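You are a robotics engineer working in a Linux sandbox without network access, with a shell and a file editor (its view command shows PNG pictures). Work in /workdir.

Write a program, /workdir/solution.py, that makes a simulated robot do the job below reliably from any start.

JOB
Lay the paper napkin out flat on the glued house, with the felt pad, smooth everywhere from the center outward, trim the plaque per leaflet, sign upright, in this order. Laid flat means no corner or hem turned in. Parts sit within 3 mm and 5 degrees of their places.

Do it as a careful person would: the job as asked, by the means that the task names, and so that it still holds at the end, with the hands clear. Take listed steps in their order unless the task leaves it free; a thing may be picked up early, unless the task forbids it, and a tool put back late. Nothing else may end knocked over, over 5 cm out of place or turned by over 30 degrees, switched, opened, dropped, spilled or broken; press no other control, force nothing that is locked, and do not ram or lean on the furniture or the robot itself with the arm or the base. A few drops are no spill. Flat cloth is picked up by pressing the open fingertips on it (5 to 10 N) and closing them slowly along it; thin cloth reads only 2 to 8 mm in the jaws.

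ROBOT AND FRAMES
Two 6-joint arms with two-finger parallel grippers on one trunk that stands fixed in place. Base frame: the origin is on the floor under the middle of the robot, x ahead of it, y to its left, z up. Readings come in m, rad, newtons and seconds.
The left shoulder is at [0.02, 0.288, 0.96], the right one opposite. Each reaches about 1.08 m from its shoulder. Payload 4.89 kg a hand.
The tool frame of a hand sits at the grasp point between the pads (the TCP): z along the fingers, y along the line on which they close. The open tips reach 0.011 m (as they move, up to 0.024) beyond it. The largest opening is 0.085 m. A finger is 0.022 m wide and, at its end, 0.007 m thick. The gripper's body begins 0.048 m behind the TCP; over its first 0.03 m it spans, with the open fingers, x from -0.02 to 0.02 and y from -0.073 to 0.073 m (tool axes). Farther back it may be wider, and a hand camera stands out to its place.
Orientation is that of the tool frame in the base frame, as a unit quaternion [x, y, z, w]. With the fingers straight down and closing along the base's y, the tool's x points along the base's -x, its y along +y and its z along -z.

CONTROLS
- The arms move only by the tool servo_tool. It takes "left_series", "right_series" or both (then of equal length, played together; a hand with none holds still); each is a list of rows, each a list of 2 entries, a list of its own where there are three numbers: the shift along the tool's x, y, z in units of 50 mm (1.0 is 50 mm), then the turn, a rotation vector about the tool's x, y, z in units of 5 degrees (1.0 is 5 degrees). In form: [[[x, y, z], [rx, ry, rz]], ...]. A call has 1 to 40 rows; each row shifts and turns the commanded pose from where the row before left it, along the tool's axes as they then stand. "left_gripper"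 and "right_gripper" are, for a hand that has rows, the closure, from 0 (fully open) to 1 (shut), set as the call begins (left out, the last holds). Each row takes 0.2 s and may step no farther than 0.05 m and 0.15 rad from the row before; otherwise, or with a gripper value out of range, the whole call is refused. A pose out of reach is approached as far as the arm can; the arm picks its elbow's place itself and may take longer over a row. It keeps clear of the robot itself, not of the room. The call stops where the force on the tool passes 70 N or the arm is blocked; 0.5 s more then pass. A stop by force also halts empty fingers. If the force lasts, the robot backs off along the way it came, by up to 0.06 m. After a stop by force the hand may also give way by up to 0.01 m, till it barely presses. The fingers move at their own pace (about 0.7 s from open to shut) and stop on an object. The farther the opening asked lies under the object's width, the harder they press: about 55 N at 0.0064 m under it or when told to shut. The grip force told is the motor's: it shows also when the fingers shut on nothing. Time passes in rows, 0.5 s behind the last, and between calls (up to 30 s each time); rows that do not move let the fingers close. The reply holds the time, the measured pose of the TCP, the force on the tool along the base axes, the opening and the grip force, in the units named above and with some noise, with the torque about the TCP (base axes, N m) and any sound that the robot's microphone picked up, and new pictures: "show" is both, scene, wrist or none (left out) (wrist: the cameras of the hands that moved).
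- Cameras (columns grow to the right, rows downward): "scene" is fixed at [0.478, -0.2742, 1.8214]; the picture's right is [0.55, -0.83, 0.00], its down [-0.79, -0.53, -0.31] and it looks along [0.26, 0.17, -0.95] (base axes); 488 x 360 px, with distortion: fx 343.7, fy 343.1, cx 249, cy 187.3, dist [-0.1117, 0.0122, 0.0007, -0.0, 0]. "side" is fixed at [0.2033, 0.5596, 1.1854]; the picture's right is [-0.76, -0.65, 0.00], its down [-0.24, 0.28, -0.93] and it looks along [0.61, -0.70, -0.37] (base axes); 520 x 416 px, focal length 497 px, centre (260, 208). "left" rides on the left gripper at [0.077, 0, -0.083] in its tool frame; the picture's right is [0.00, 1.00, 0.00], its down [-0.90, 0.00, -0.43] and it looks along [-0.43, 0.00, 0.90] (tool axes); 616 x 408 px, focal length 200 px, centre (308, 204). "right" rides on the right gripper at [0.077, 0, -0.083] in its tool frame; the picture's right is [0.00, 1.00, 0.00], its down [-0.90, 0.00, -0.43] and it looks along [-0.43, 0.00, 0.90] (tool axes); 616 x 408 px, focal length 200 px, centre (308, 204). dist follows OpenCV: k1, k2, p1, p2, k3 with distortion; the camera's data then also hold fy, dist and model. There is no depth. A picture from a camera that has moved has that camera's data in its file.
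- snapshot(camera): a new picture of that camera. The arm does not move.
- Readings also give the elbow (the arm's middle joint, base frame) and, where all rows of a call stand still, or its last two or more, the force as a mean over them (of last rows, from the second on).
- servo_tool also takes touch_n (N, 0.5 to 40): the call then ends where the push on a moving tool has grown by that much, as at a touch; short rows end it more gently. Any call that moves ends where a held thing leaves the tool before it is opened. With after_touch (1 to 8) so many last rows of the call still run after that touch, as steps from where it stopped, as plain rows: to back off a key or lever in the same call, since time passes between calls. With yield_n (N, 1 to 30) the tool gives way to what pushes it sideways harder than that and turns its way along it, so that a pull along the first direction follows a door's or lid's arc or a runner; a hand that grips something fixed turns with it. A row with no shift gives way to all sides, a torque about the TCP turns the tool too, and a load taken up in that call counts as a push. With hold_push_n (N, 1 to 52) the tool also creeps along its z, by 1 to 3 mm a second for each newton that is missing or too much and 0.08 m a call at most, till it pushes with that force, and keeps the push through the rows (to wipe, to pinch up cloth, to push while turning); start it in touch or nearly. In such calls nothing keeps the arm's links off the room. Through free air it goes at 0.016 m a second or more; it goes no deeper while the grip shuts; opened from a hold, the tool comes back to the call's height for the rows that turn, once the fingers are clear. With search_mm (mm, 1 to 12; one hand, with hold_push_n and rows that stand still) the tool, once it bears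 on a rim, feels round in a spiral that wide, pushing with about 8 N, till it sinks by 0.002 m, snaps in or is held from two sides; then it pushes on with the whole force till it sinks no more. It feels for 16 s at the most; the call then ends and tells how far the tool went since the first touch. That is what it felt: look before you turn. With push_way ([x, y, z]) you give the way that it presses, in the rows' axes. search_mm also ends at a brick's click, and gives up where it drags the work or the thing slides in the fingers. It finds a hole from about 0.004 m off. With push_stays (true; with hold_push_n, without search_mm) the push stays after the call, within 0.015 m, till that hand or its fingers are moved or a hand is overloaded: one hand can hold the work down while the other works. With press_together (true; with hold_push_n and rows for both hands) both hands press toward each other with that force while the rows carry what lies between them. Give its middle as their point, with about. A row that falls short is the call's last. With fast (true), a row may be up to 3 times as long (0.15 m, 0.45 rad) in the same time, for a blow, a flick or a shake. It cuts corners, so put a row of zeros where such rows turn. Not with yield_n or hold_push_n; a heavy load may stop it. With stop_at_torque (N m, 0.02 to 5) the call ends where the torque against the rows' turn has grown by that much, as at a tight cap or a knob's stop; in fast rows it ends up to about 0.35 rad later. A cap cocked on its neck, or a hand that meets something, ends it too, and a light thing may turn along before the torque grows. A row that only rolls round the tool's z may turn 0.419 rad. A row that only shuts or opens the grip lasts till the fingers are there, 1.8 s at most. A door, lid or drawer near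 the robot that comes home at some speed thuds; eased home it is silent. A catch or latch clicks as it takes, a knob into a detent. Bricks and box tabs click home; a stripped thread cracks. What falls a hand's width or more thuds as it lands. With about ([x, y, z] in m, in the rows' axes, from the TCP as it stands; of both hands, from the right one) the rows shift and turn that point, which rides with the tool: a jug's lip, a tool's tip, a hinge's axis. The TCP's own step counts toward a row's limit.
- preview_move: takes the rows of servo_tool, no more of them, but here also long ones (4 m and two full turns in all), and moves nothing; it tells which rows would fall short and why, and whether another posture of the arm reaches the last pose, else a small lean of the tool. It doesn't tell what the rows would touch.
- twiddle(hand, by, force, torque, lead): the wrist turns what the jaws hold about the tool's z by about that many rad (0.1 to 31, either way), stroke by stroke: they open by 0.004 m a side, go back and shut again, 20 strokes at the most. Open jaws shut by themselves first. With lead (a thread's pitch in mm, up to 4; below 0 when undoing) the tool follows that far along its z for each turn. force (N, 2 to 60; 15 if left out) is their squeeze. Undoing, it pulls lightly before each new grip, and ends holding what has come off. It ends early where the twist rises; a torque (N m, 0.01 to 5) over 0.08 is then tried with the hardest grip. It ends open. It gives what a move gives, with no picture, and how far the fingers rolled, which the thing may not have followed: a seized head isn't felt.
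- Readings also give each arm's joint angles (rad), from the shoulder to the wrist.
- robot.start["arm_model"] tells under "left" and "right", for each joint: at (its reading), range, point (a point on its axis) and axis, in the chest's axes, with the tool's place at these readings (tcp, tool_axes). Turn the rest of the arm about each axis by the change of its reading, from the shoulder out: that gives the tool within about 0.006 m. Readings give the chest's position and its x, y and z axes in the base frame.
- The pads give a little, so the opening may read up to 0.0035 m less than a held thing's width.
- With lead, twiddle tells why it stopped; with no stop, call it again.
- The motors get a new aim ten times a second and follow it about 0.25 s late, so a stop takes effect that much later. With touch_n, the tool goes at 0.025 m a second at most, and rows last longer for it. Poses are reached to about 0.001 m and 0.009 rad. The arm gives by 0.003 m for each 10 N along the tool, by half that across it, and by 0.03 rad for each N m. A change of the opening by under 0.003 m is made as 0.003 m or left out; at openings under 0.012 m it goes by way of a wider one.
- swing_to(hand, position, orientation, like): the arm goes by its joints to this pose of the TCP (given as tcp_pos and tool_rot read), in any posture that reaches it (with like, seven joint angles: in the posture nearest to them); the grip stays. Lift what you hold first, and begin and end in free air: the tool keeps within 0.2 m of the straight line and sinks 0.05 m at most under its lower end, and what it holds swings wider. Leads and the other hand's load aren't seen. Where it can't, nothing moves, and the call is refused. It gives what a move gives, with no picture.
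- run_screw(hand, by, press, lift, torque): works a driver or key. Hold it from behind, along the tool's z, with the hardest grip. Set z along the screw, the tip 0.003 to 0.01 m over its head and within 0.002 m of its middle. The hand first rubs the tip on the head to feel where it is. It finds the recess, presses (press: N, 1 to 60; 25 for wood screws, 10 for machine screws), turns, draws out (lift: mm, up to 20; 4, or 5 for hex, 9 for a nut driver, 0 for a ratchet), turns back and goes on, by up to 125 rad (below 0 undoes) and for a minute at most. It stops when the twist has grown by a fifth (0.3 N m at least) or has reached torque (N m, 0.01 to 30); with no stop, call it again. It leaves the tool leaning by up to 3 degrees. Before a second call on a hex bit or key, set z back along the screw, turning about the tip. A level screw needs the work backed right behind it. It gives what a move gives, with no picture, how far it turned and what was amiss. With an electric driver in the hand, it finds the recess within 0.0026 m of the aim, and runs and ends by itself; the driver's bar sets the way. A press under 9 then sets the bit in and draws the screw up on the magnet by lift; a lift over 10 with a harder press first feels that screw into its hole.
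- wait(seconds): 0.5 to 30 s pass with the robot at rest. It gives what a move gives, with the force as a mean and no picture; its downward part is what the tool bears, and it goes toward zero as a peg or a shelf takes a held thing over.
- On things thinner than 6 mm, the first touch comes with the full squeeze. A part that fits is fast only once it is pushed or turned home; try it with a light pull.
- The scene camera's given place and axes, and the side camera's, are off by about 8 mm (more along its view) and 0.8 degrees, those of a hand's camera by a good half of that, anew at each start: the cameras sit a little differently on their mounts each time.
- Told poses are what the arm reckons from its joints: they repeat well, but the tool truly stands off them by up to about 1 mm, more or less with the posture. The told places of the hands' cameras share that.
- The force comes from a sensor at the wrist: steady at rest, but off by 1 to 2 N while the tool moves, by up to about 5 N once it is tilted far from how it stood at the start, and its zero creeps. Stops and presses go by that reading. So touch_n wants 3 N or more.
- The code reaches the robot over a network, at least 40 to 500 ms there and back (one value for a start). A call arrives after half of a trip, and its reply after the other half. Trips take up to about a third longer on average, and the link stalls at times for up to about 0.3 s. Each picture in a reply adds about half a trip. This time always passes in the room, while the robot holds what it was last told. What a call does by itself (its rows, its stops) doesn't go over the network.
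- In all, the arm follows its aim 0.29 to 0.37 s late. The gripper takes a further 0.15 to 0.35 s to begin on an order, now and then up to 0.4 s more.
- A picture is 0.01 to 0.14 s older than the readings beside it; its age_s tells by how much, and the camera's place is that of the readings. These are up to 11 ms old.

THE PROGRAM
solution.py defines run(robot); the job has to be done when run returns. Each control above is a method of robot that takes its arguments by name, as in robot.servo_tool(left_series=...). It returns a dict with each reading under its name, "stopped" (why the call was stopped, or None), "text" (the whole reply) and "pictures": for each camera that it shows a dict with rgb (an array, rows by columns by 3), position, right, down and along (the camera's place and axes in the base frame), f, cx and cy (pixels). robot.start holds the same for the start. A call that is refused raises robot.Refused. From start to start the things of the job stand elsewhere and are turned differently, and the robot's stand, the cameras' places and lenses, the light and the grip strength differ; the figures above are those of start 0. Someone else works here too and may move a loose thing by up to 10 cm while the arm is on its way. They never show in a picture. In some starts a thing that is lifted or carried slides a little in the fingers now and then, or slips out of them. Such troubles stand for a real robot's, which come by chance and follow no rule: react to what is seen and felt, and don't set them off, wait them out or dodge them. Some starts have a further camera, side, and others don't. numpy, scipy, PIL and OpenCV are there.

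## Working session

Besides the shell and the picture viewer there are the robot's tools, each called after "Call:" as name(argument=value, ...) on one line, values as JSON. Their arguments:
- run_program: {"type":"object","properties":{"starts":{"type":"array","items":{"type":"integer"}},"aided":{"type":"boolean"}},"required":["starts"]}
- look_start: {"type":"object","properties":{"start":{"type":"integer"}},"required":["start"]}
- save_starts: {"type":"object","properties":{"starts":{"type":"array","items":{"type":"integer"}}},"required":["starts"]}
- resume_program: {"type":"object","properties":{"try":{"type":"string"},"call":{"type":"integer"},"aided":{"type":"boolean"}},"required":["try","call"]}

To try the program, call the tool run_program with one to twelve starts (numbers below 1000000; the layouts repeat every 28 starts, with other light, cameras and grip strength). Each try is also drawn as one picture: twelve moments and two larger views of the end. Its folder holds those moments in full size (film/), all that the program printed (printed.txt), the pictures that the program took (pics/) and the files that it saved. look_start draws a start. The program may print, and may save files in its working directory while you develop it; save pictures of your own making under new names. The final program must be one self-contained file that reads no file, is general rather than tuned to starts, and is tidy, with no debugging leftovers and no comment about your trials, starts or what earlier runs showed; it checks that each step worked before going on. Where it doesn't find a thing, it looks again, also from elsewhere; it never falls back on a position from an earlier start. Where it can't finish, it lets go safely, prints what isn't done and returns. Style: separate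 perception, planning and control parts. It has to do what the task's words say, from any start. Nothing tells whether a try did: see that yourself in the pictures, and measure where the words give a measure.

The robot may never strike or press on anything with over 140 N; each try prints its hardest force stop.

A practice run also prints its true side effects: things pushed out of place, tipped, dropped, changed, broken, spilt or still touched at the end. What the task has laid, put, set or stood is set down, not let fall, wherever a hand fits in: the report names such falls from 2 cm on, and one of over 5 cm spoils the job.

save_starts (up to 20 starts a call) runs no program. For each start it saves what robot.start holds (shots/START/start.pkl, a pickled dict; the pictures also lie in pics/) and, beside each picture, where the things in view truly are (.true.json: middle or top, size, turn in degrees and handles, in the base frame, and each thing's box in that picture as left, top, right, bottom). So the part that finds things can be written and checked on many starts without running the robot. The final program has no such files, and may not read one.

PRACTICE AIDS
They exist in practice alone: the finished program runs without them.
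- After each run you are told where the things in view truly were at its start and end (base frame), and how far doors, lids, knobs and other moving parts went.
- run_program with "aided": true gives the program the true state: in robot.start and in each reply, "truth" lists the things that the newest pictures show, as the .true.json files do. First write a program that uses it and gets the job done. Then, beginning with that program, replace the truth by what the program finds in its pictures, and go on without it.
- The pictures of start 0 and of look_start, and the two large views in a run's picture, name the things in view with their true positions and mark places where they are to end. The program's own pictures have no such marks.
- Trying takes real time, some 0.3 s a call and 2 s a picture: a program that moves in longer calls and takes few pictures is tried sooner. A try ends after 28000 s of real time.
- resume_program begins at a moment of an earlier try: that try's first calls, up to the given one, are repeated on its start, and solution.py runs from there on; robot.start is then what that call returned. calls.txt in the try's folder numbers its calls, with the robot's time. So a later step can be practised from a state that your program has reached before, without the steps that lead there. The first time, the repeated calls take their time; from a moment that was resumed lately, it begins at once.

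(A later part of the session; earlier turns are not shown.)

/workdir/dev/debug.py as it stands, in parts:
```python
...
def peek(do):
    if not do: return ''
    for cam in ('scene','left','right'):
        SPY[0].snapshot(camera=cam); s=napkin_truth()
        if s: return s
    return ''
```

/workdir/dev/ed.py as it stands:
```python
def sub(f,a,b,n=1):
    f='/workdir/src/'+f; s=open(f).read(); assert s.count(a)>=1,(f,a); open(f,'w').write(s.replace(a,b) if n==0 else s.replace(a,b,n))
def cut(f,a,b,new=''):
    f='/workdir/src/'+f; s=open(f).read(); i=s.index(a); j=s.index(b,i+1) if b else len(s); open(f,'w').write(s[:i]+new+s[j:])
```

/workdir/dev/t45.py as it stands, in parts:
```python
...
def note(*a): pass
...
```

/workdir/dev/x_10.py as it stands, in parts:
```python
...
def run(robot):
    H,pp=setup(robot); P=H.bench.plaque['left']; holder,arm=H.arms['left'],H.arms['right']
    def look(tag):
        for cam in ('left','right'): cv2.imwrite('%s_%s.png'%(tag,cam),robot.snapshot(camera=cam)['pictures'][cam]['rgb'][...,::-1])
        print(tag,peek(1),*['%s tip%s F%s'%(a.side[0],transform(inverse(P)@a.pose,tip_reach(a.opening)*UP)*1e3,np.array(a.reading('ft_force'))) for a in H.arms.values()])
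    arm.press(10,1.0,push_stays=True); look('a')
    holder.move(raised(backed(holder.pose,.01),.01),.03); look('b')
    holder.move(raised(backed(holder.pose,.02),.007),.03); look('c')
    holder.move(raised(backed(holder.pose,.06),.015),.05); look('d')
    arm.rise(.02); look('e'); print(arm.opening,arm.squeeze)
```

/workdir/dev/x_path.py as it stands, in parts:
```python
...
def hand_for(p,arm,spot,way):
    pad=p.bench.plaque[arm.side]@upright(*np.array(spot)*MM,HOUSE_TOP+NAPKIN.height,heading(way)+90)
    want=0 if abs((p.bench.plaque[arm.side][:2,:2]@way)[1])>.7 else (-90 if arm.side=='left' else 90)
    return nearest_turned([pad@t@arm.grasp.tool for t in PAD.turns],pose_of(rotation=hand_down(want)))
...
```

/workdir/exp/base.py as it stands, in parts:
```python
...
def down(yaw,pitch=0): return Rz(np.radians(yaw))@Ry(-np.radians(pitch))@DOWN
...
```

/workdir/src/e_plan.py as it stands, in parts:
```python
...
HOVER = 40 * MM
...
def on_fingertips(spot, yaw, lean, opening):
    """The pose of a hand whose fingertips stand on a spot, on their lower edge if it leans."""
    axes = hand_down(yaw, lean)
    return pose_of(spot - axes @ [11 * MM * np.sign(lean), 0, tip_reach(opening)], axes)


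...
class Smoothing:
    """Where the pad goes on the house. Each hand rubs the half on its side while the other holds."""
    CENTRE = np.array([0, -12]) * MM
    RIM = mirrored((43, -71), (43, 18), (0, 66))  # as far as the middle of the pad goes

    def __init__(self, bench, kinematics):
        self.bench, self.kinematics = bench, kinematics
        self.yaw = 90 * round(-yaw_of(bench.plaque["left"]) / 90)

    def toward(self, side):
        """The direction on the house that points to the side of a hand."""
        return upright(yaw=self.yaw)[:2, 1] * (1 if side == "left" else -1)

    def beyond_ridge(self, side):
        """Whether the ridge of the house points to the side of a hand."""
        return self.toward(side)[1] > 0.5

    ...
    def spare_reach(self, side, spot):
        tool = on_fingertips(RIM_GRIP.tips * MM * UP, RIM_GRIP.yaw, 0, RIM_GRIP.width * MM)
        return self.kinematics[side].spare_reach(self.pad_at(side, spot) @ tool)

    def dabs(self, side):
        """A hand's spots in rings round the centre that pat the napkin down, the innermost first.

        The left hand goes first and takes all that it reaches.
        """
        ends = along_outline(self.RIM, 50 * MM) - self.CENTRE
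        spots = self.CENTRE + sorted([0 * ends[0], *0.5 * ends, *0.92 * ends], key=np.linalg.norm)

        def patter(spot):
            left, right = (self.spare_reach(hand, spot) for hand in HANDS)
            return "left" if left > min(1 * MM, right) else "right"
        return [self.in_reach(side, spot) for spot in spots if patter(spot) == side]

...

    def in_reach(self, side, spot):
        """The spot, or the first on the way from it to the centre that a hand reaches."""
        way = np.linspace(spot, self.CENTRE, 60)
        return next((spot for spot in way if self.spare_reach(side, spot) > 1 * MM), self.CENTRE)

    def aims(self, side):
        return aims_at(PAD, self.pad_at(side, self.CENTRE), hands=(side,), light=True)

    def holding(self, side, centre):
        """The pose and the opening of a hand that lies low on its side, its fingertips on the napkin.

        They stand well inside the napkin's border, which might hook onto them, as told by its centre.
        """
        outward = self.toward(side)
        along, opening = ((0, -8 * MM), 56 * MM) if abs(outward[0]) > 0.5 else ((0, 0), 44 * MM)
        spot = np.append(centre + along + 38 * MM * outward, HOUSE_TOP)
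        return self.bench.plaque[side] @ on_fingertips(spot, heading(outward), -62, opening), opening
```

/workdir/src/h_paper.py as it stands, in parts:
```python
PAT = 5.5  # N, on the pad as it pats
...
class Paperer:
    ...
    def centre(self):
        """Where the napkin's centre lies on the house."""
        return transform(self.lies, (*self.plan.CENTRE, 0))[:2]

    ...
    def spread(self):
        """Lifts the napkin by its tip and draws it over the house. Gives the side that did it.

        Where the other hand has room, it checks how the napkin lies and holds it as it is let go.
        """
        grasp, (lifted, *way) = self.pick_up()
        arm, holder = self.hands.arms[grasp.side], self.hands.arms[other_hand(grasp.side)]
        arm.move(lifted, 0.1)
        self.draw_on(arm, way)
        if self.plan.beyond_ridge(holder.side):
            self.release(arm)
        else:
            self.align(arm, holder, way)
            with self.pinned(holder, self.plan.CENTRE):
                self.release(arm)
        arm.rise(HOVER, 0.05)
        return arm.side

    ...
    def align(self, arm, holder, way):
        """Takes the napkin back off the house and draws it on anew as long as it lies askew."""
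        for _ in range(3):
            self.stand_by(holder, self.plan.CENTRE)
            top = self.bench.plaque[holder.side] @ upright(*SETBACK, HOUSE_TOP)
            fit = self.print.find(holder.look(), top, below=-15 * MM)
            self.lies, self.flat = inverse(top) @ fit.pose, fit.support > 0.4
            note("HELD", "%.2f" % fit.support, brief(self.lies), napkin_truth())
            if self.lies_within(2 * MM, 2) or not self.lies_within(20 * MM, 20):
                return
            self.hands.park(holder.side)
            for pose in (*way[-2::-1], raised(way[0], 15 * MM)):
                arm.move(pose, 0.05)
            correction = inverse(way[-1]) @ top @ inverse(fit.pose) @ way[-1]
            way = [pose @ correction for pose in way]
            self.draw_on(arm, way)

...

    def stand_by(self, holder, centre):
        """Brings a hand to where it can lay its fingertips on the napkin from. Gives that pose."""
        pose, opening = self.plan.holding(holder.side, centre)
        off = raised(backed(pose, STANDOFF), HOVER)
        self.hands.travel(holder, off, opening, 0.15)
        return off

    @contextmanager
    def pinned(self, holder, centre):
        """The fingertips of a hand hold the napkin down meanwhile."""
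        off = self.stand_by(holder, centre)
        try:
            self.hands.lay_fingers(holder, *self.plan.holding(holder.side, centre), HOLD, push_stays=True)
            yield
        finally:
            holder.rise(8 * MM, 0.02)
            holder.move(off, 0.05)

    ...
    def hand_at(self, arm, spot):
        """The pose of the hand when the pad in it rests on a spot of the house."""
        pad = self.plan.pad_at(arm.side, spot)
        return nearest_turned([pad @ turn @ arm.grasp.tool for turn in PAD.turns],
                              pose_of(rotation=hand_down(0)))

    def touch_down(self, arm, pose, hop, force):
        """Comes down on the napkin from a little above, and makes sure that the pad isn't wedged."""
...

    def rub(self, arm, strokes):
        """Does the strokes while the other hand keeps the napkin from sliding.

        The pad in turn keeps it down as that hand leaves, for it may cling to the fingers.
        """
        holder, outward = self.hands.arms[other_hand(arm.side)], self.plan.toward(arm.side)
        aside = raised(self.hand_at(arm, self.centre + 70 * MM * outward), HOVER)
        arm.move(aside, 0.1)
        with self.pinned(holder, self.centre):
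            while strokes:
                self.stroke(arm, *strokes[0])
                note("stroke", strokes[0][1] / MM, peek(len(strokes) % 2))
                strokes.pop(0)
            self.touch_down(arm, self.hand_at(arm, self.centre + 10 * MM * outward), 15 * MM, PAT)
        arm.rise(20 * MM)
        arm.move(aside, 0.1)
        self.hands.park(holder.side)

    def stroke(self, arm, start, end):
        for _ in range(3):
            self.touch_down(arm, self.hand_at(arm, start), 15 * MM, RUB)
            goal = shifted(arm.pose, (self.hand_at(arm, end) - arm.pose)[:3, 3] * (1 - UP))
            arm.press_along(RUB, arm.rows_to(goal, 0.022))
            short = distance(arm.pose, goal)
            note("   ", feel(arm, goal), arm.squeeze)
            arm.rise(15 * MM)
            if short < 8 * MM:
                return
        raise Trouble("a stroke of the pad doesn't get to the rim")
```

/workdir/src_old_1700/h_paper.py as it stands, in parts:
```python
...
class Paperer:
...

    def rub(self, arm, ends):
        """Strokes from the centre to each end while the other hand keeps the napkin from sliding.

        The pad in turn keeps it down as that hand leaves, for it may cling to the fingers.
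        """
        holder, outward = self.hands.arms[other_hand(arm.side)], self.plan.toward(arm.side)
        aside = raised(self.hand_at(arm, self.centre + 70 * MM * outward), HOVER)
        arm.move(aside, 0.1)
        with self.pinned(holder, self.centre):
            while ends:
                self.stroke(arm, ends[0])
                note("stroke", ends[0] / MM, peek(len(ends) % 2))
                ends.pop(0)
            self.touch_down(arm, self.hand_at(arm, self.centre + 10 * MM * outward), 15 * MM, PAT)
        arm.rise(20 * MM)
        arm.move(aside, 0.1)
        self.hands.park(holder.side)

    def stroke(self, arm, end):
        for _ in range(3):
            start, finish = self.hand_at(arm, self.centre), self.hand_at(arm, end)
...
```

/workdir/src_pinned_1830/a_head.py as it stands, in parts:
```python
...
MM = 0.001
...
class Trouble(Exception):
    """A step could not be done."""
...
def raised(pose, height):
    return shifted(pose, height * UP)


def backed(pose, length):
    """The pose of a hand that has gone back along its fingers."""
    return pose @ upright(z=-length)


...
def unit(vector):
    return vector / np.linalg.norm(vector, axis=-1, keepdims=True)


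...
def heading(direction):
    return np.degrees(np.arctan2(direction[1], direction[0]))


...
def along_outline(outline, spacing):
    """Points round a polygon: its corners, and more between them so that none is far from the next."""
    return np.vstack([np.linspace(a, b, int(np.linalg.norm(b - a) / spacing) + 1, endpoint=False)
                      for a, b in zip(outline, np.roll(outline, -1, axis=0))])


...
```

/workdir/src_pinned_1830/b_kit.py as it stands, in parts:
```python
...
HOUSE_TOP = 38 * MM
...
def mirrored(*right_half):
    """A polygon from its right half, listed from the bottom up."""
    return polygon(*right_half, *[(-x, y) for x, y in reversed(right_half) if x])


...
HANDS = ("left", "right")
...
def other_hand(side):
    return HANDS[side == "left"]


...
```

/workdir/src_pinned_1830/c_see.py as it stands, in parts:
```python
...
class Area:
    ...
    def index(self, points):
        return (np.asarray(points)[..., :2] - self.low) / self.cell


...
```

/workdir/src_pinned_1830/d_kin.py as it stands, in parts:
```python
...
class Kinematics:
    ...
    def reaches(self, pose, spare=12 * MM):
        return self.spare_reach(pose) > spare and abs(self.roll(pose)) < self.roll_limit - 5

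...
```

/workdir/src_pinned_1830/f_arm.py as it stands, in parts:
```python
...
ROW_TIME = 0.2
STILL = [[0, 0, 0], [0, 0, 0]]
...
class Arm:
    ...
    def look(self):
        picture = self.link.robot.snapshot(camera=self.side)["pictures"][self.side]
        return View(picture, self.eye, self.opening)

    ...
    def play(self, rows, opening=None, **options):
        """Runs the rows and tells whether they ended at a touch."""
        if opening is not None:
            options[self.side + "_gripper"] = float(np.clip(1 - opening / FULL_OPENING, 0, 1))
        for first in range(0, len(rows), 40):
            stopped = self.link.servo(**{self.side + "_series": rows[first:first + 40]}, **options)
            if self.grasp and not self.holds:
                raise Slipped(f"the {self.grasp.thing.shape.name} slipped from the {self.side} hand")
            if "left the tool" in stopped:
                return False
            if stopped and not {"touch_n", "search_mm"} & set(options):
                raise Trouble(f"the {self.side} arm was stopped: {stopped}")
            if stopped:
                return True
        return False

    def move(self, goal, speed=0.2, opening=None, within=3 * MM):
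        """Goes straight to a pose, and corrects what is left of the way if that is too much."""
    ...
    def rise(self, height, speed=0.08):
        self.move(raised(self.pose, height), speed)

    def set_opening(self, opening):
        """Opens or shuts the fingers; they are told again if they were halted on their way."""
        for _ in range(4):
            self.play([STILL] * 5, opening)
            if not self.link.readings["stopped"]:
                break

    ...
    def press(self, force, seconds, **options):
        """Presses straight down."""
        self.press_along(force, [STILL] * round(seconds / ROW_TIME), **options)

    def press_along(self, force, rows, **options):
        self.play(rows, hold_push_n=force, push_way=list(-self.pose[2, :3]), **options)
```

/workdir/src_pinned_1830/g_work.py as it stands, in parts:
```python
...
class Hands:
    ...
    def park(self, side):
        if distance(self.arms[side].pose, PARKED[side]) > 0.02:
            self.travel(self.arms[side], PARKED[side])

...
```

View /workdir/v/a.png

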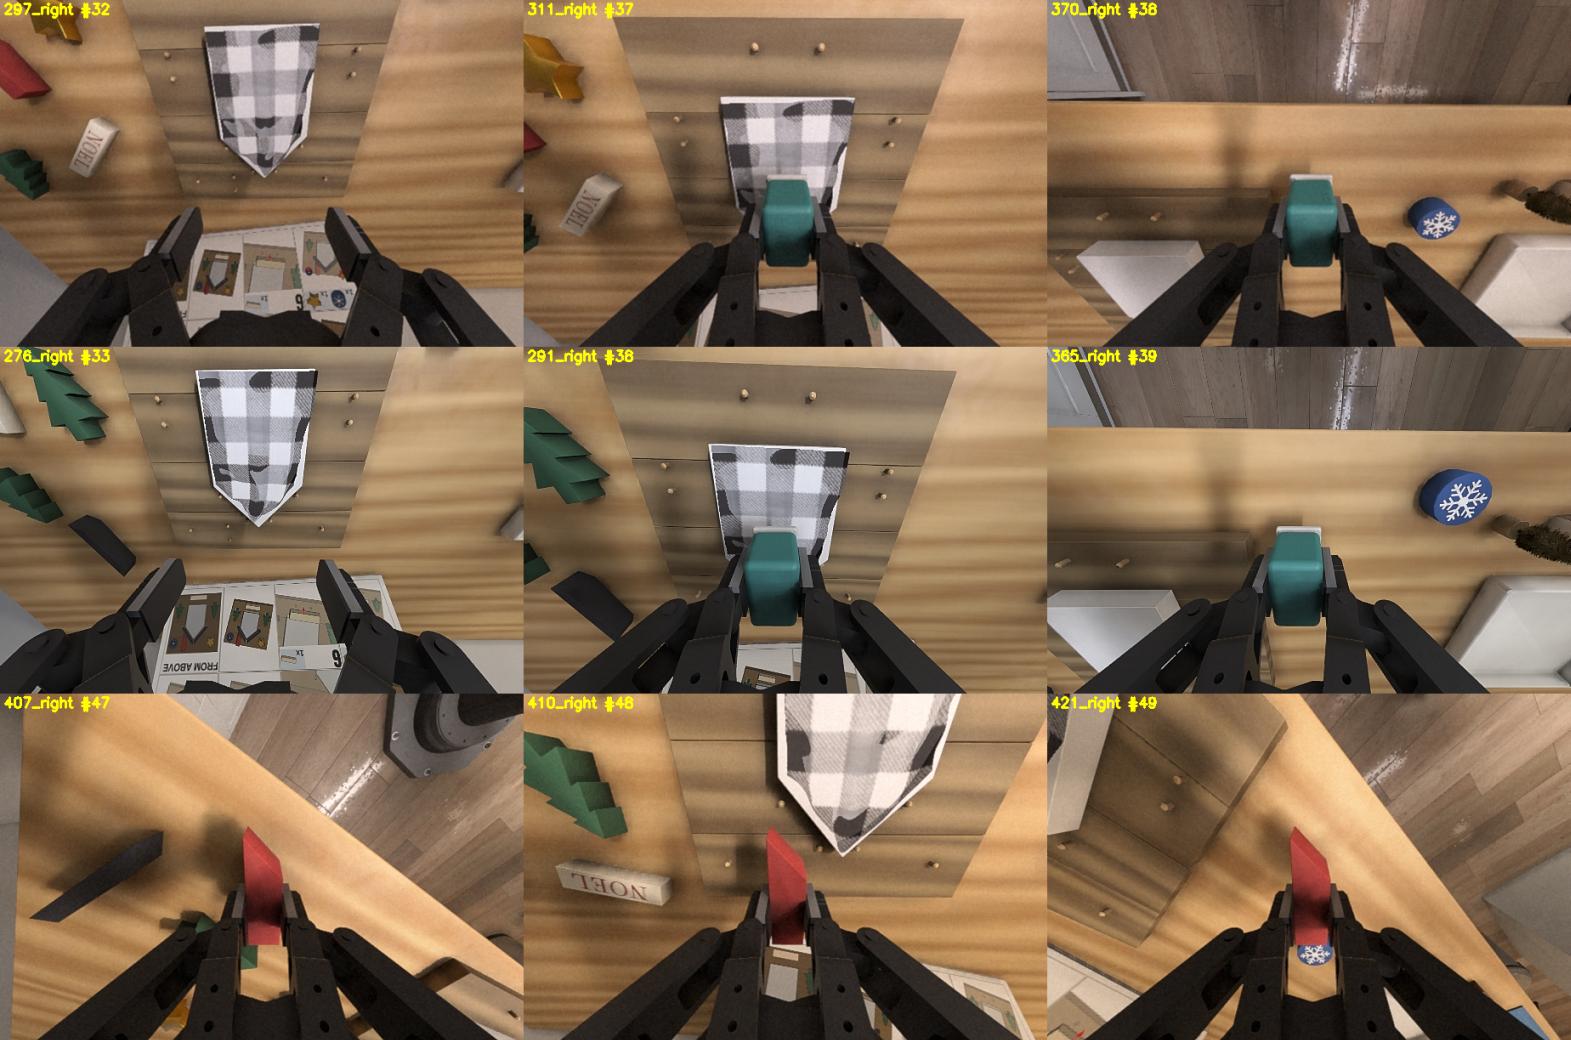

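```bash
cd /workdir; cat > /tmp/e5.py <<'E'
exec(open('/workdir/dev/ed.py').read())
sub('e_plan.py','''    RIM = mirrored((43, -71), (43, 18), (0, 66))  # as far as the middle of the pad goes
''','''    RIM = mirrored((43, -71), (43, 18), (0, 66))  # as far as the middle of the pad goes
    APART = 43 * MM  # the least distance from there to the fingertips of the holder
    # How far the pad's middle keeps to its side. The right hand's holder has to stand farther in,
    # for the border of the half that has been rubbed is drawn in and would hook onto its fingers.
    ASIDE = {"left": 8 * MM, "right": 15 * MM}
''')
cut('e_plan.py','    def dabs(self','    def in_reach','''    def hand_for(self, spot):
        """The left hand goes first, and takes all spots that it reaches."""
        left, right = (self.spare_reach(hand, spot) for hand in HANDS)
        return "left" if left > min(1 * MM, right) else "right"

    def dabs(self, side):
        """A hand's spots in rings round the centre that pat the napkin down, the innermost first."""
        ends = along_outline(self.RIM, 50 * MM) - self.CENTRE
        spots = self.CENTRE + sorted([0 * ends[0], *0.5 * ends, *0.92 * ends], key=np.linalg.norm)
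        return [self.in_reach(side, spot) for spot in spots if self.hand_for(spot) == side]

    def rim(self, side):
        """A hand's share of the rim, the spots that lie straight away from the holder first."""
        outward, ends = self.toward(side), []
        for end in along_outline(self.RIM, 30 * MM):
            aside = (end - self.CENTRE) @ outward
            if aside > 10 * MM or (aside >= -10 * MM and self.hand_for(end) == side):
                ends.append(end)
        return sorted(ends, key=lambda end: -unit(end - self.CENTRE) @ outward)

    def hub(self, side, centre):
        """Where a hand's strokes begin, with the pad over the napkin's centre."""
        return centre + self.ASIDE[side] * self.toward(side)

    def strokes(self, side, centre):
        """The ends of a hand's strokes. None comes nearer to the holder than where they begin."""
        hub, outward = self.hub(side, centre), self.toward(side)
        return [self.in_reach(side, end + max((hub - end) @ outward, 0) * outward, hub)
                for end in self.rim(side)]

''')
cut('e_plan.py','    def in_reach','    def aims(self, side)','''    def in_reach(self, side, spot, hub=CENTRE):
        """The spot, or the first on the way from it to the hub that a hand reaches."""
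        return next((spot for spot in np.linspace(spot, hub, 60) if self.spare_reach(side, spot) > 1 * MM), hub)

''')
cut('e_plan.py','    def holding(','','''    def holding(self, side, hub):
        """The pose and the opening of a hand that lies low on its side, its fingertips on the napkin."""
        outward = self.toward(side)
        along, opening = ((0, -8 * MM), 56 * MM) if abs(outward[0]) > 0.5 else ((0, 0), 44 * MM)
        spot = np.append(hub + along + self.APART * outward, HOUSE_TOP)
        return self.bench.plaque[side] @ on_fingertips(spot, heading(outward), -62, opening), opening
''')
s=open('/workdir/src/e_plan.py').read().replace('''        return next((spot for spot in np.linspace(spot, hub, 60) if self.spare_reach(side, spot) > 1 * MM), hub)
''','''        way = np.linspace(spot, hub, 60)
        return next((spot for spot in way if self.spare_reach(side, spot) > 1 * MM), hub)
'''); open('/workdir/src/e_plan.py','w').write(s)
sub('h_paper.py','with self.pinned(holder, self.plan.CENTRE):','with self.pinned(holder, self.plan.hub(arm.side, self.plan.CENTRE)):')
sub('h_paper.py','self.stand_by(holder, self.plan.CENTRE)','self.stand_by(holder, self.plan.hub(arm.side, self.plan.CENTRE))')
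sub('h_paper.py','def stand_by(self, holder, centre)','def stand_by(self, holder, hub)')
sub('h_paper.py','def pinned(self, holder, centre)','def pinned(self, holder, hub)')
sub('h_paper.py','(holder.side, centre)','(holder.side, hub)',0)
sub('h_paper.py','self.stand_by(holder, centre)','self.stand_by(holder, hub)')
cut('h_paper.py','    def rub(','    def stroke(','''    def rub(self, arm, ends):
        """Strokes from the centre to each end while the other hand keeps the napkin from sliding.

        The pad in turn keeps it down as that hand leaves, for it may cling to the fingers.
        """
        holder, outward = self.hands.arms[other_hand(arm.side)], self.plan.toward(arm.side)
        hub = self.plan.hub(arm.side, self.centre)
        aside = raised(self.hand_at(arm, self.centre + 70 * MM * outward), HOVER)
        arm.move(aside, 0.1)
        with self.pinned(holder, hub):
            while ends:
                self.stroke(arm, hub, ends[0])
                note("stroke", ends[0] / MM, peek(len(ends) % 2))
                ends.pop(0)
            self.touch_down(arm, self.hand_at(arm, hub + 5 * MM * outward), 15 * MM, PAT)
        arm.rise(20 * MM)
        arm.move(aside, 0.1)
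        self.hands.park(holder.side)

''')
sub('f_arm.py','raise Trouble(f"the {self.side} arm was stopped','raise Blocked(f"the {self.side} arm was stopped')
sub('f_arm.py','''        """Presses straight down."""
        self.press_along(force, [STILL] * round(seconds / ROW_TIME), **options)
''','''        """Presses straight down. A jolt ends that early, with the hand backed off."""
        with suppress(Blocked):
            self.press_along(force, [STILL] * round(seconds / ROW_TIME), **options)
''')
E
python3 /tmp/e5.py; grep -n "class Trouble" -A8 src/a_head.py
python3 - <<'E'
s=open('/workdir/dev/x_9.py').read()
s=s[:s.index("    look('a')")]+'''    look('a')
    holder.set_opening(.05); look('b'); holder.set_opening(.03); look('c')
    holder.rise(.012,.03); look('d')
    holder.set_opening(.085); look('e')
    holder.move(raised(backed(holder.pose,.03),.007),.03); look('f')
'''
open('/workdir/dev/x_10.py','w').write(s)
E
```

```text
22:class Trouble(Exception):
23-    """A step could not be done."""
24-
25-
26-class Slipped(Trouble):
27-    """A thing has slipped in, or out of, the hand that held it."""
28-
29-
30-# ======================================================================================
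```

```bash
cd /workdir; ls; ls dev; cat src/a_head.py; cat dev/final.sh dev/mk.sh
```

```text
dev
exp
final_1425.py
final_1632.py
final_1830.py
final_2135.py
notes.txt
pics
runs
shots
solution.py
src
src_old_0255
src_old_0310
src_old_0700
src_old_0900
src_old_1000
src_old_1050
src_old_1320
src_old_1540
src_old_1700
src_pinned_1830
start0
tools
v
collect.py
crop.py
data.py
debug.py
ed.py
endnap.py
final.sh
ins.py
lib.py
mk.sh
mkt.sh
mkx.sh
model.py
n.sh
nap.py
run_paper.py
run_parts.py
sh2.py
show.py
side.py
sp.py
sq.py
st.py
starts.py
t1.py
t10.py
t11.py
t12.py
t13.py
t14.py
t2.py
t20.py
t21.py
t22.py
t23.py
t24.py
t25.py
t26.py
t27.py
t3.py
t30.py
t31.py
t32.py
t33.py
t34.py
t35.py
t36.py
t37.py
t38.py
t39.py
t4.py
t40.py
t41.py
t42.py
t43.py
t44.py
t45.py
t46.py
t47.py
t48.py
t5.py
t6.py
t7.py
t8.py
t9.py
t_col.py
t_kin.py
tl.sh
x_1.py
x_10.py
x_2.py
x_3.py
x_4.py
x_5.py
x_6.py
x_7.py
x_8.py
x_9.py
x_base.py
x_dab.py
x_dab2.py
x_drag.py
x_grip.py
x_lay.py
x_pad.py
x_path.py
x_relay.py
x_rub.py
x_seat.py
x_spread.py
x_tilt.py
x_true.py
x_util.py
z.py
zoom.py
"""Lay and smooth the napkin on the plaque's house, then trim the plaque per leaflet.

The file has five parts: the kit and the hand as known beforehand, geometry, perception,
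planning and control. Lengths are in metres and angles in degrees unless told otherwise.
A pose is a 4 x 4 matrix in the robot's base frame.
"""
import itertools
from contextlib import contextmanager, suppress
from dataclasses import dataclass, field, replace
from functools import cached_property, lru_cache, partial

import cv2
import numpy as np
from scipy import ndimage
from scipy.spatial import cKDTree
from scipy.spatial.transform import Rotation

MM = 0.001
UP = np.array([0.0, 0.0, 1.0])


class Trouble(Exception):
    """A step could not be done."""


class Slipped(Trouble):
    """A thing has slipped in, or out of, the hand that held it."""


# ======================================================================================
# Geometry
# ======================================================================================

def pose_of(position=(0, 0, 0), rotation=np.eye(3)):
    pose = np.eye(4)
    pose[:3, :3], pose[:3, 3] = rotation, position
    return pose


def turned(vector):
    """The rotation matrix of a rotation vector in radians."""
    return cv2.Rodrigues(np.asarray(vector, float))[0]


def turn_of(rotation):
    """The rotation vector of a rotation matrix, in radians."""
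    return Rotation.from_matrix(rotation[:3, :3]).as_rotvec()


def upright(x=0.0, y=0.0, z=0.0, yaw=0.0):
    return pose_of((x, y, z), turned(np.radians(yaw) * UP))


def yaw_of(pose):
    return heading(pose[:2, 0])


def tilt_of(pose):
    return np.degrees(np.arccos(np.clip(pose[2, 2], -1, 1)))


def inverse(pose):
    return pose_of(-pose[:3, :3].T @ pose[:3, 3], pose[:3, :3].T)


def transform(pose, points):
    return np.asarray(points) @ pose[:3, :3].T + pose[:3, 3]


def shifted(pose, shift):
    return pose_of(pose[:3, 3] + shift, pose[:3, :3])


def raised(pose, height):
    return shifted(pose, height * UP)


def backed(pose, length):
    """The pose of a hand that has gone back along its fingers."""
    return pose @ upright(z=-length)


def nudged(pose, step):
    """The pose after a shift and a turn (radians) in its own axes."""
    return pose @ pose_of(step[:3], turned(step[3:6]))


def distance(a, b):
    return np.linalg.norm(a[:3, 3] - b[:3, 3])


def level_distance(a, b):
    return np.linalg.norm(a[:2, 3] - b[:2, 3])


def angle_between(a, b):
    return np.degrees(np.linalg.norm(turn_of(a[:3, :3].T @ b[:3, :3])))


def nearest_turned(poses, pose):
    """Of some poses, the one that is turned least from a given one."""
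    return min(poses, key=lambda option: angle_between(option, pose))


def unit(vector):
    return vector / np.linalg.norm(vector, axis=-1, keepdims=True)


def at_height(points, z):
    return np.column_stack([points, np.broadcast_to(z, len(points))])


def heading(direction):
    return np.degrees(np.arctan2(direction[1], direction[0]))


def hand_down(yaw, lean=0.0):
    """Tool axes with the fingers down and the camera behind them as seen along the yaw.

    With a lean the fingers point that much forward and the camera comes down.
    """
    lean = turned([0, -np.radians(lean), 0])
    return turned(np.radians(yaw) * UP) @ lean @ np.diag([-1.0, 1.0, -1.0])


def leaning(direction, angle):
    """The rotation that swings what points down toward a level direction."""
    return turned(np.radians(angle) * unit(np.cross([*direction[:2], 0], UP)))


def along_outline(outline, spacing):
    """Points round a polygon: its corners, and more between them so that none is far from the next."""
    return np.vstack([np.linspace(a, b, int(np.linalg.norm(b - a) / spacing) + 1, endpoint=False)
                      for a, b in zip(outline, np.roll(outline, -1, axis=0))])


def outline_distance(outline, points):
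    """Distance of points in the plane from a polygon, negative inside it."""
    sides = np.roll(outline, -1, axis=0) - outline
    offset = points[:, None] - outline
    along = np.clip((offset * sides).sum(2) / (sides ** 2).sum(1), 0, 1)
    gap = np.linalg.norm(offset - along[..., None] * sides, axis=2).min(1)
    spans = (offset[..., 1] < 0) != (offset[..., 1] < sides[:, 1])
    left = (sides[:, 0] * offset[..., 1] > sides[:, 1] * offset[..., 0]) == (sides[:, 1] > 0)
    return np.where((spans & left).sum(1) % 2, -gap, gap)

#!/bin/bash
# final.sh : the self-contained build without the notes
cd /workdir && python3 - <<'P' && python3 -c "import solution" && ! grep -nE 'note\(|truth|peek|brief\(' solution.py && echo final built: $(wc -l < solution.py) lines
import glob,re
parts=[''.join(l for l in open(f) if not re.match(r'\s*note\(',l)).strip('\n') for f in sorted(glob.glob('src/[a-y]_*.py'))]
open('solution.py','w').write('\n\n\n'.join(parts)+'\n')
P
#!/bin/bash
# mk.sh [MAIN] : development build
cd /workdir && cat src/[a-y]_*.py $1 dev/debug.py > solution.py && python3 -c "import solution" && echo built
```

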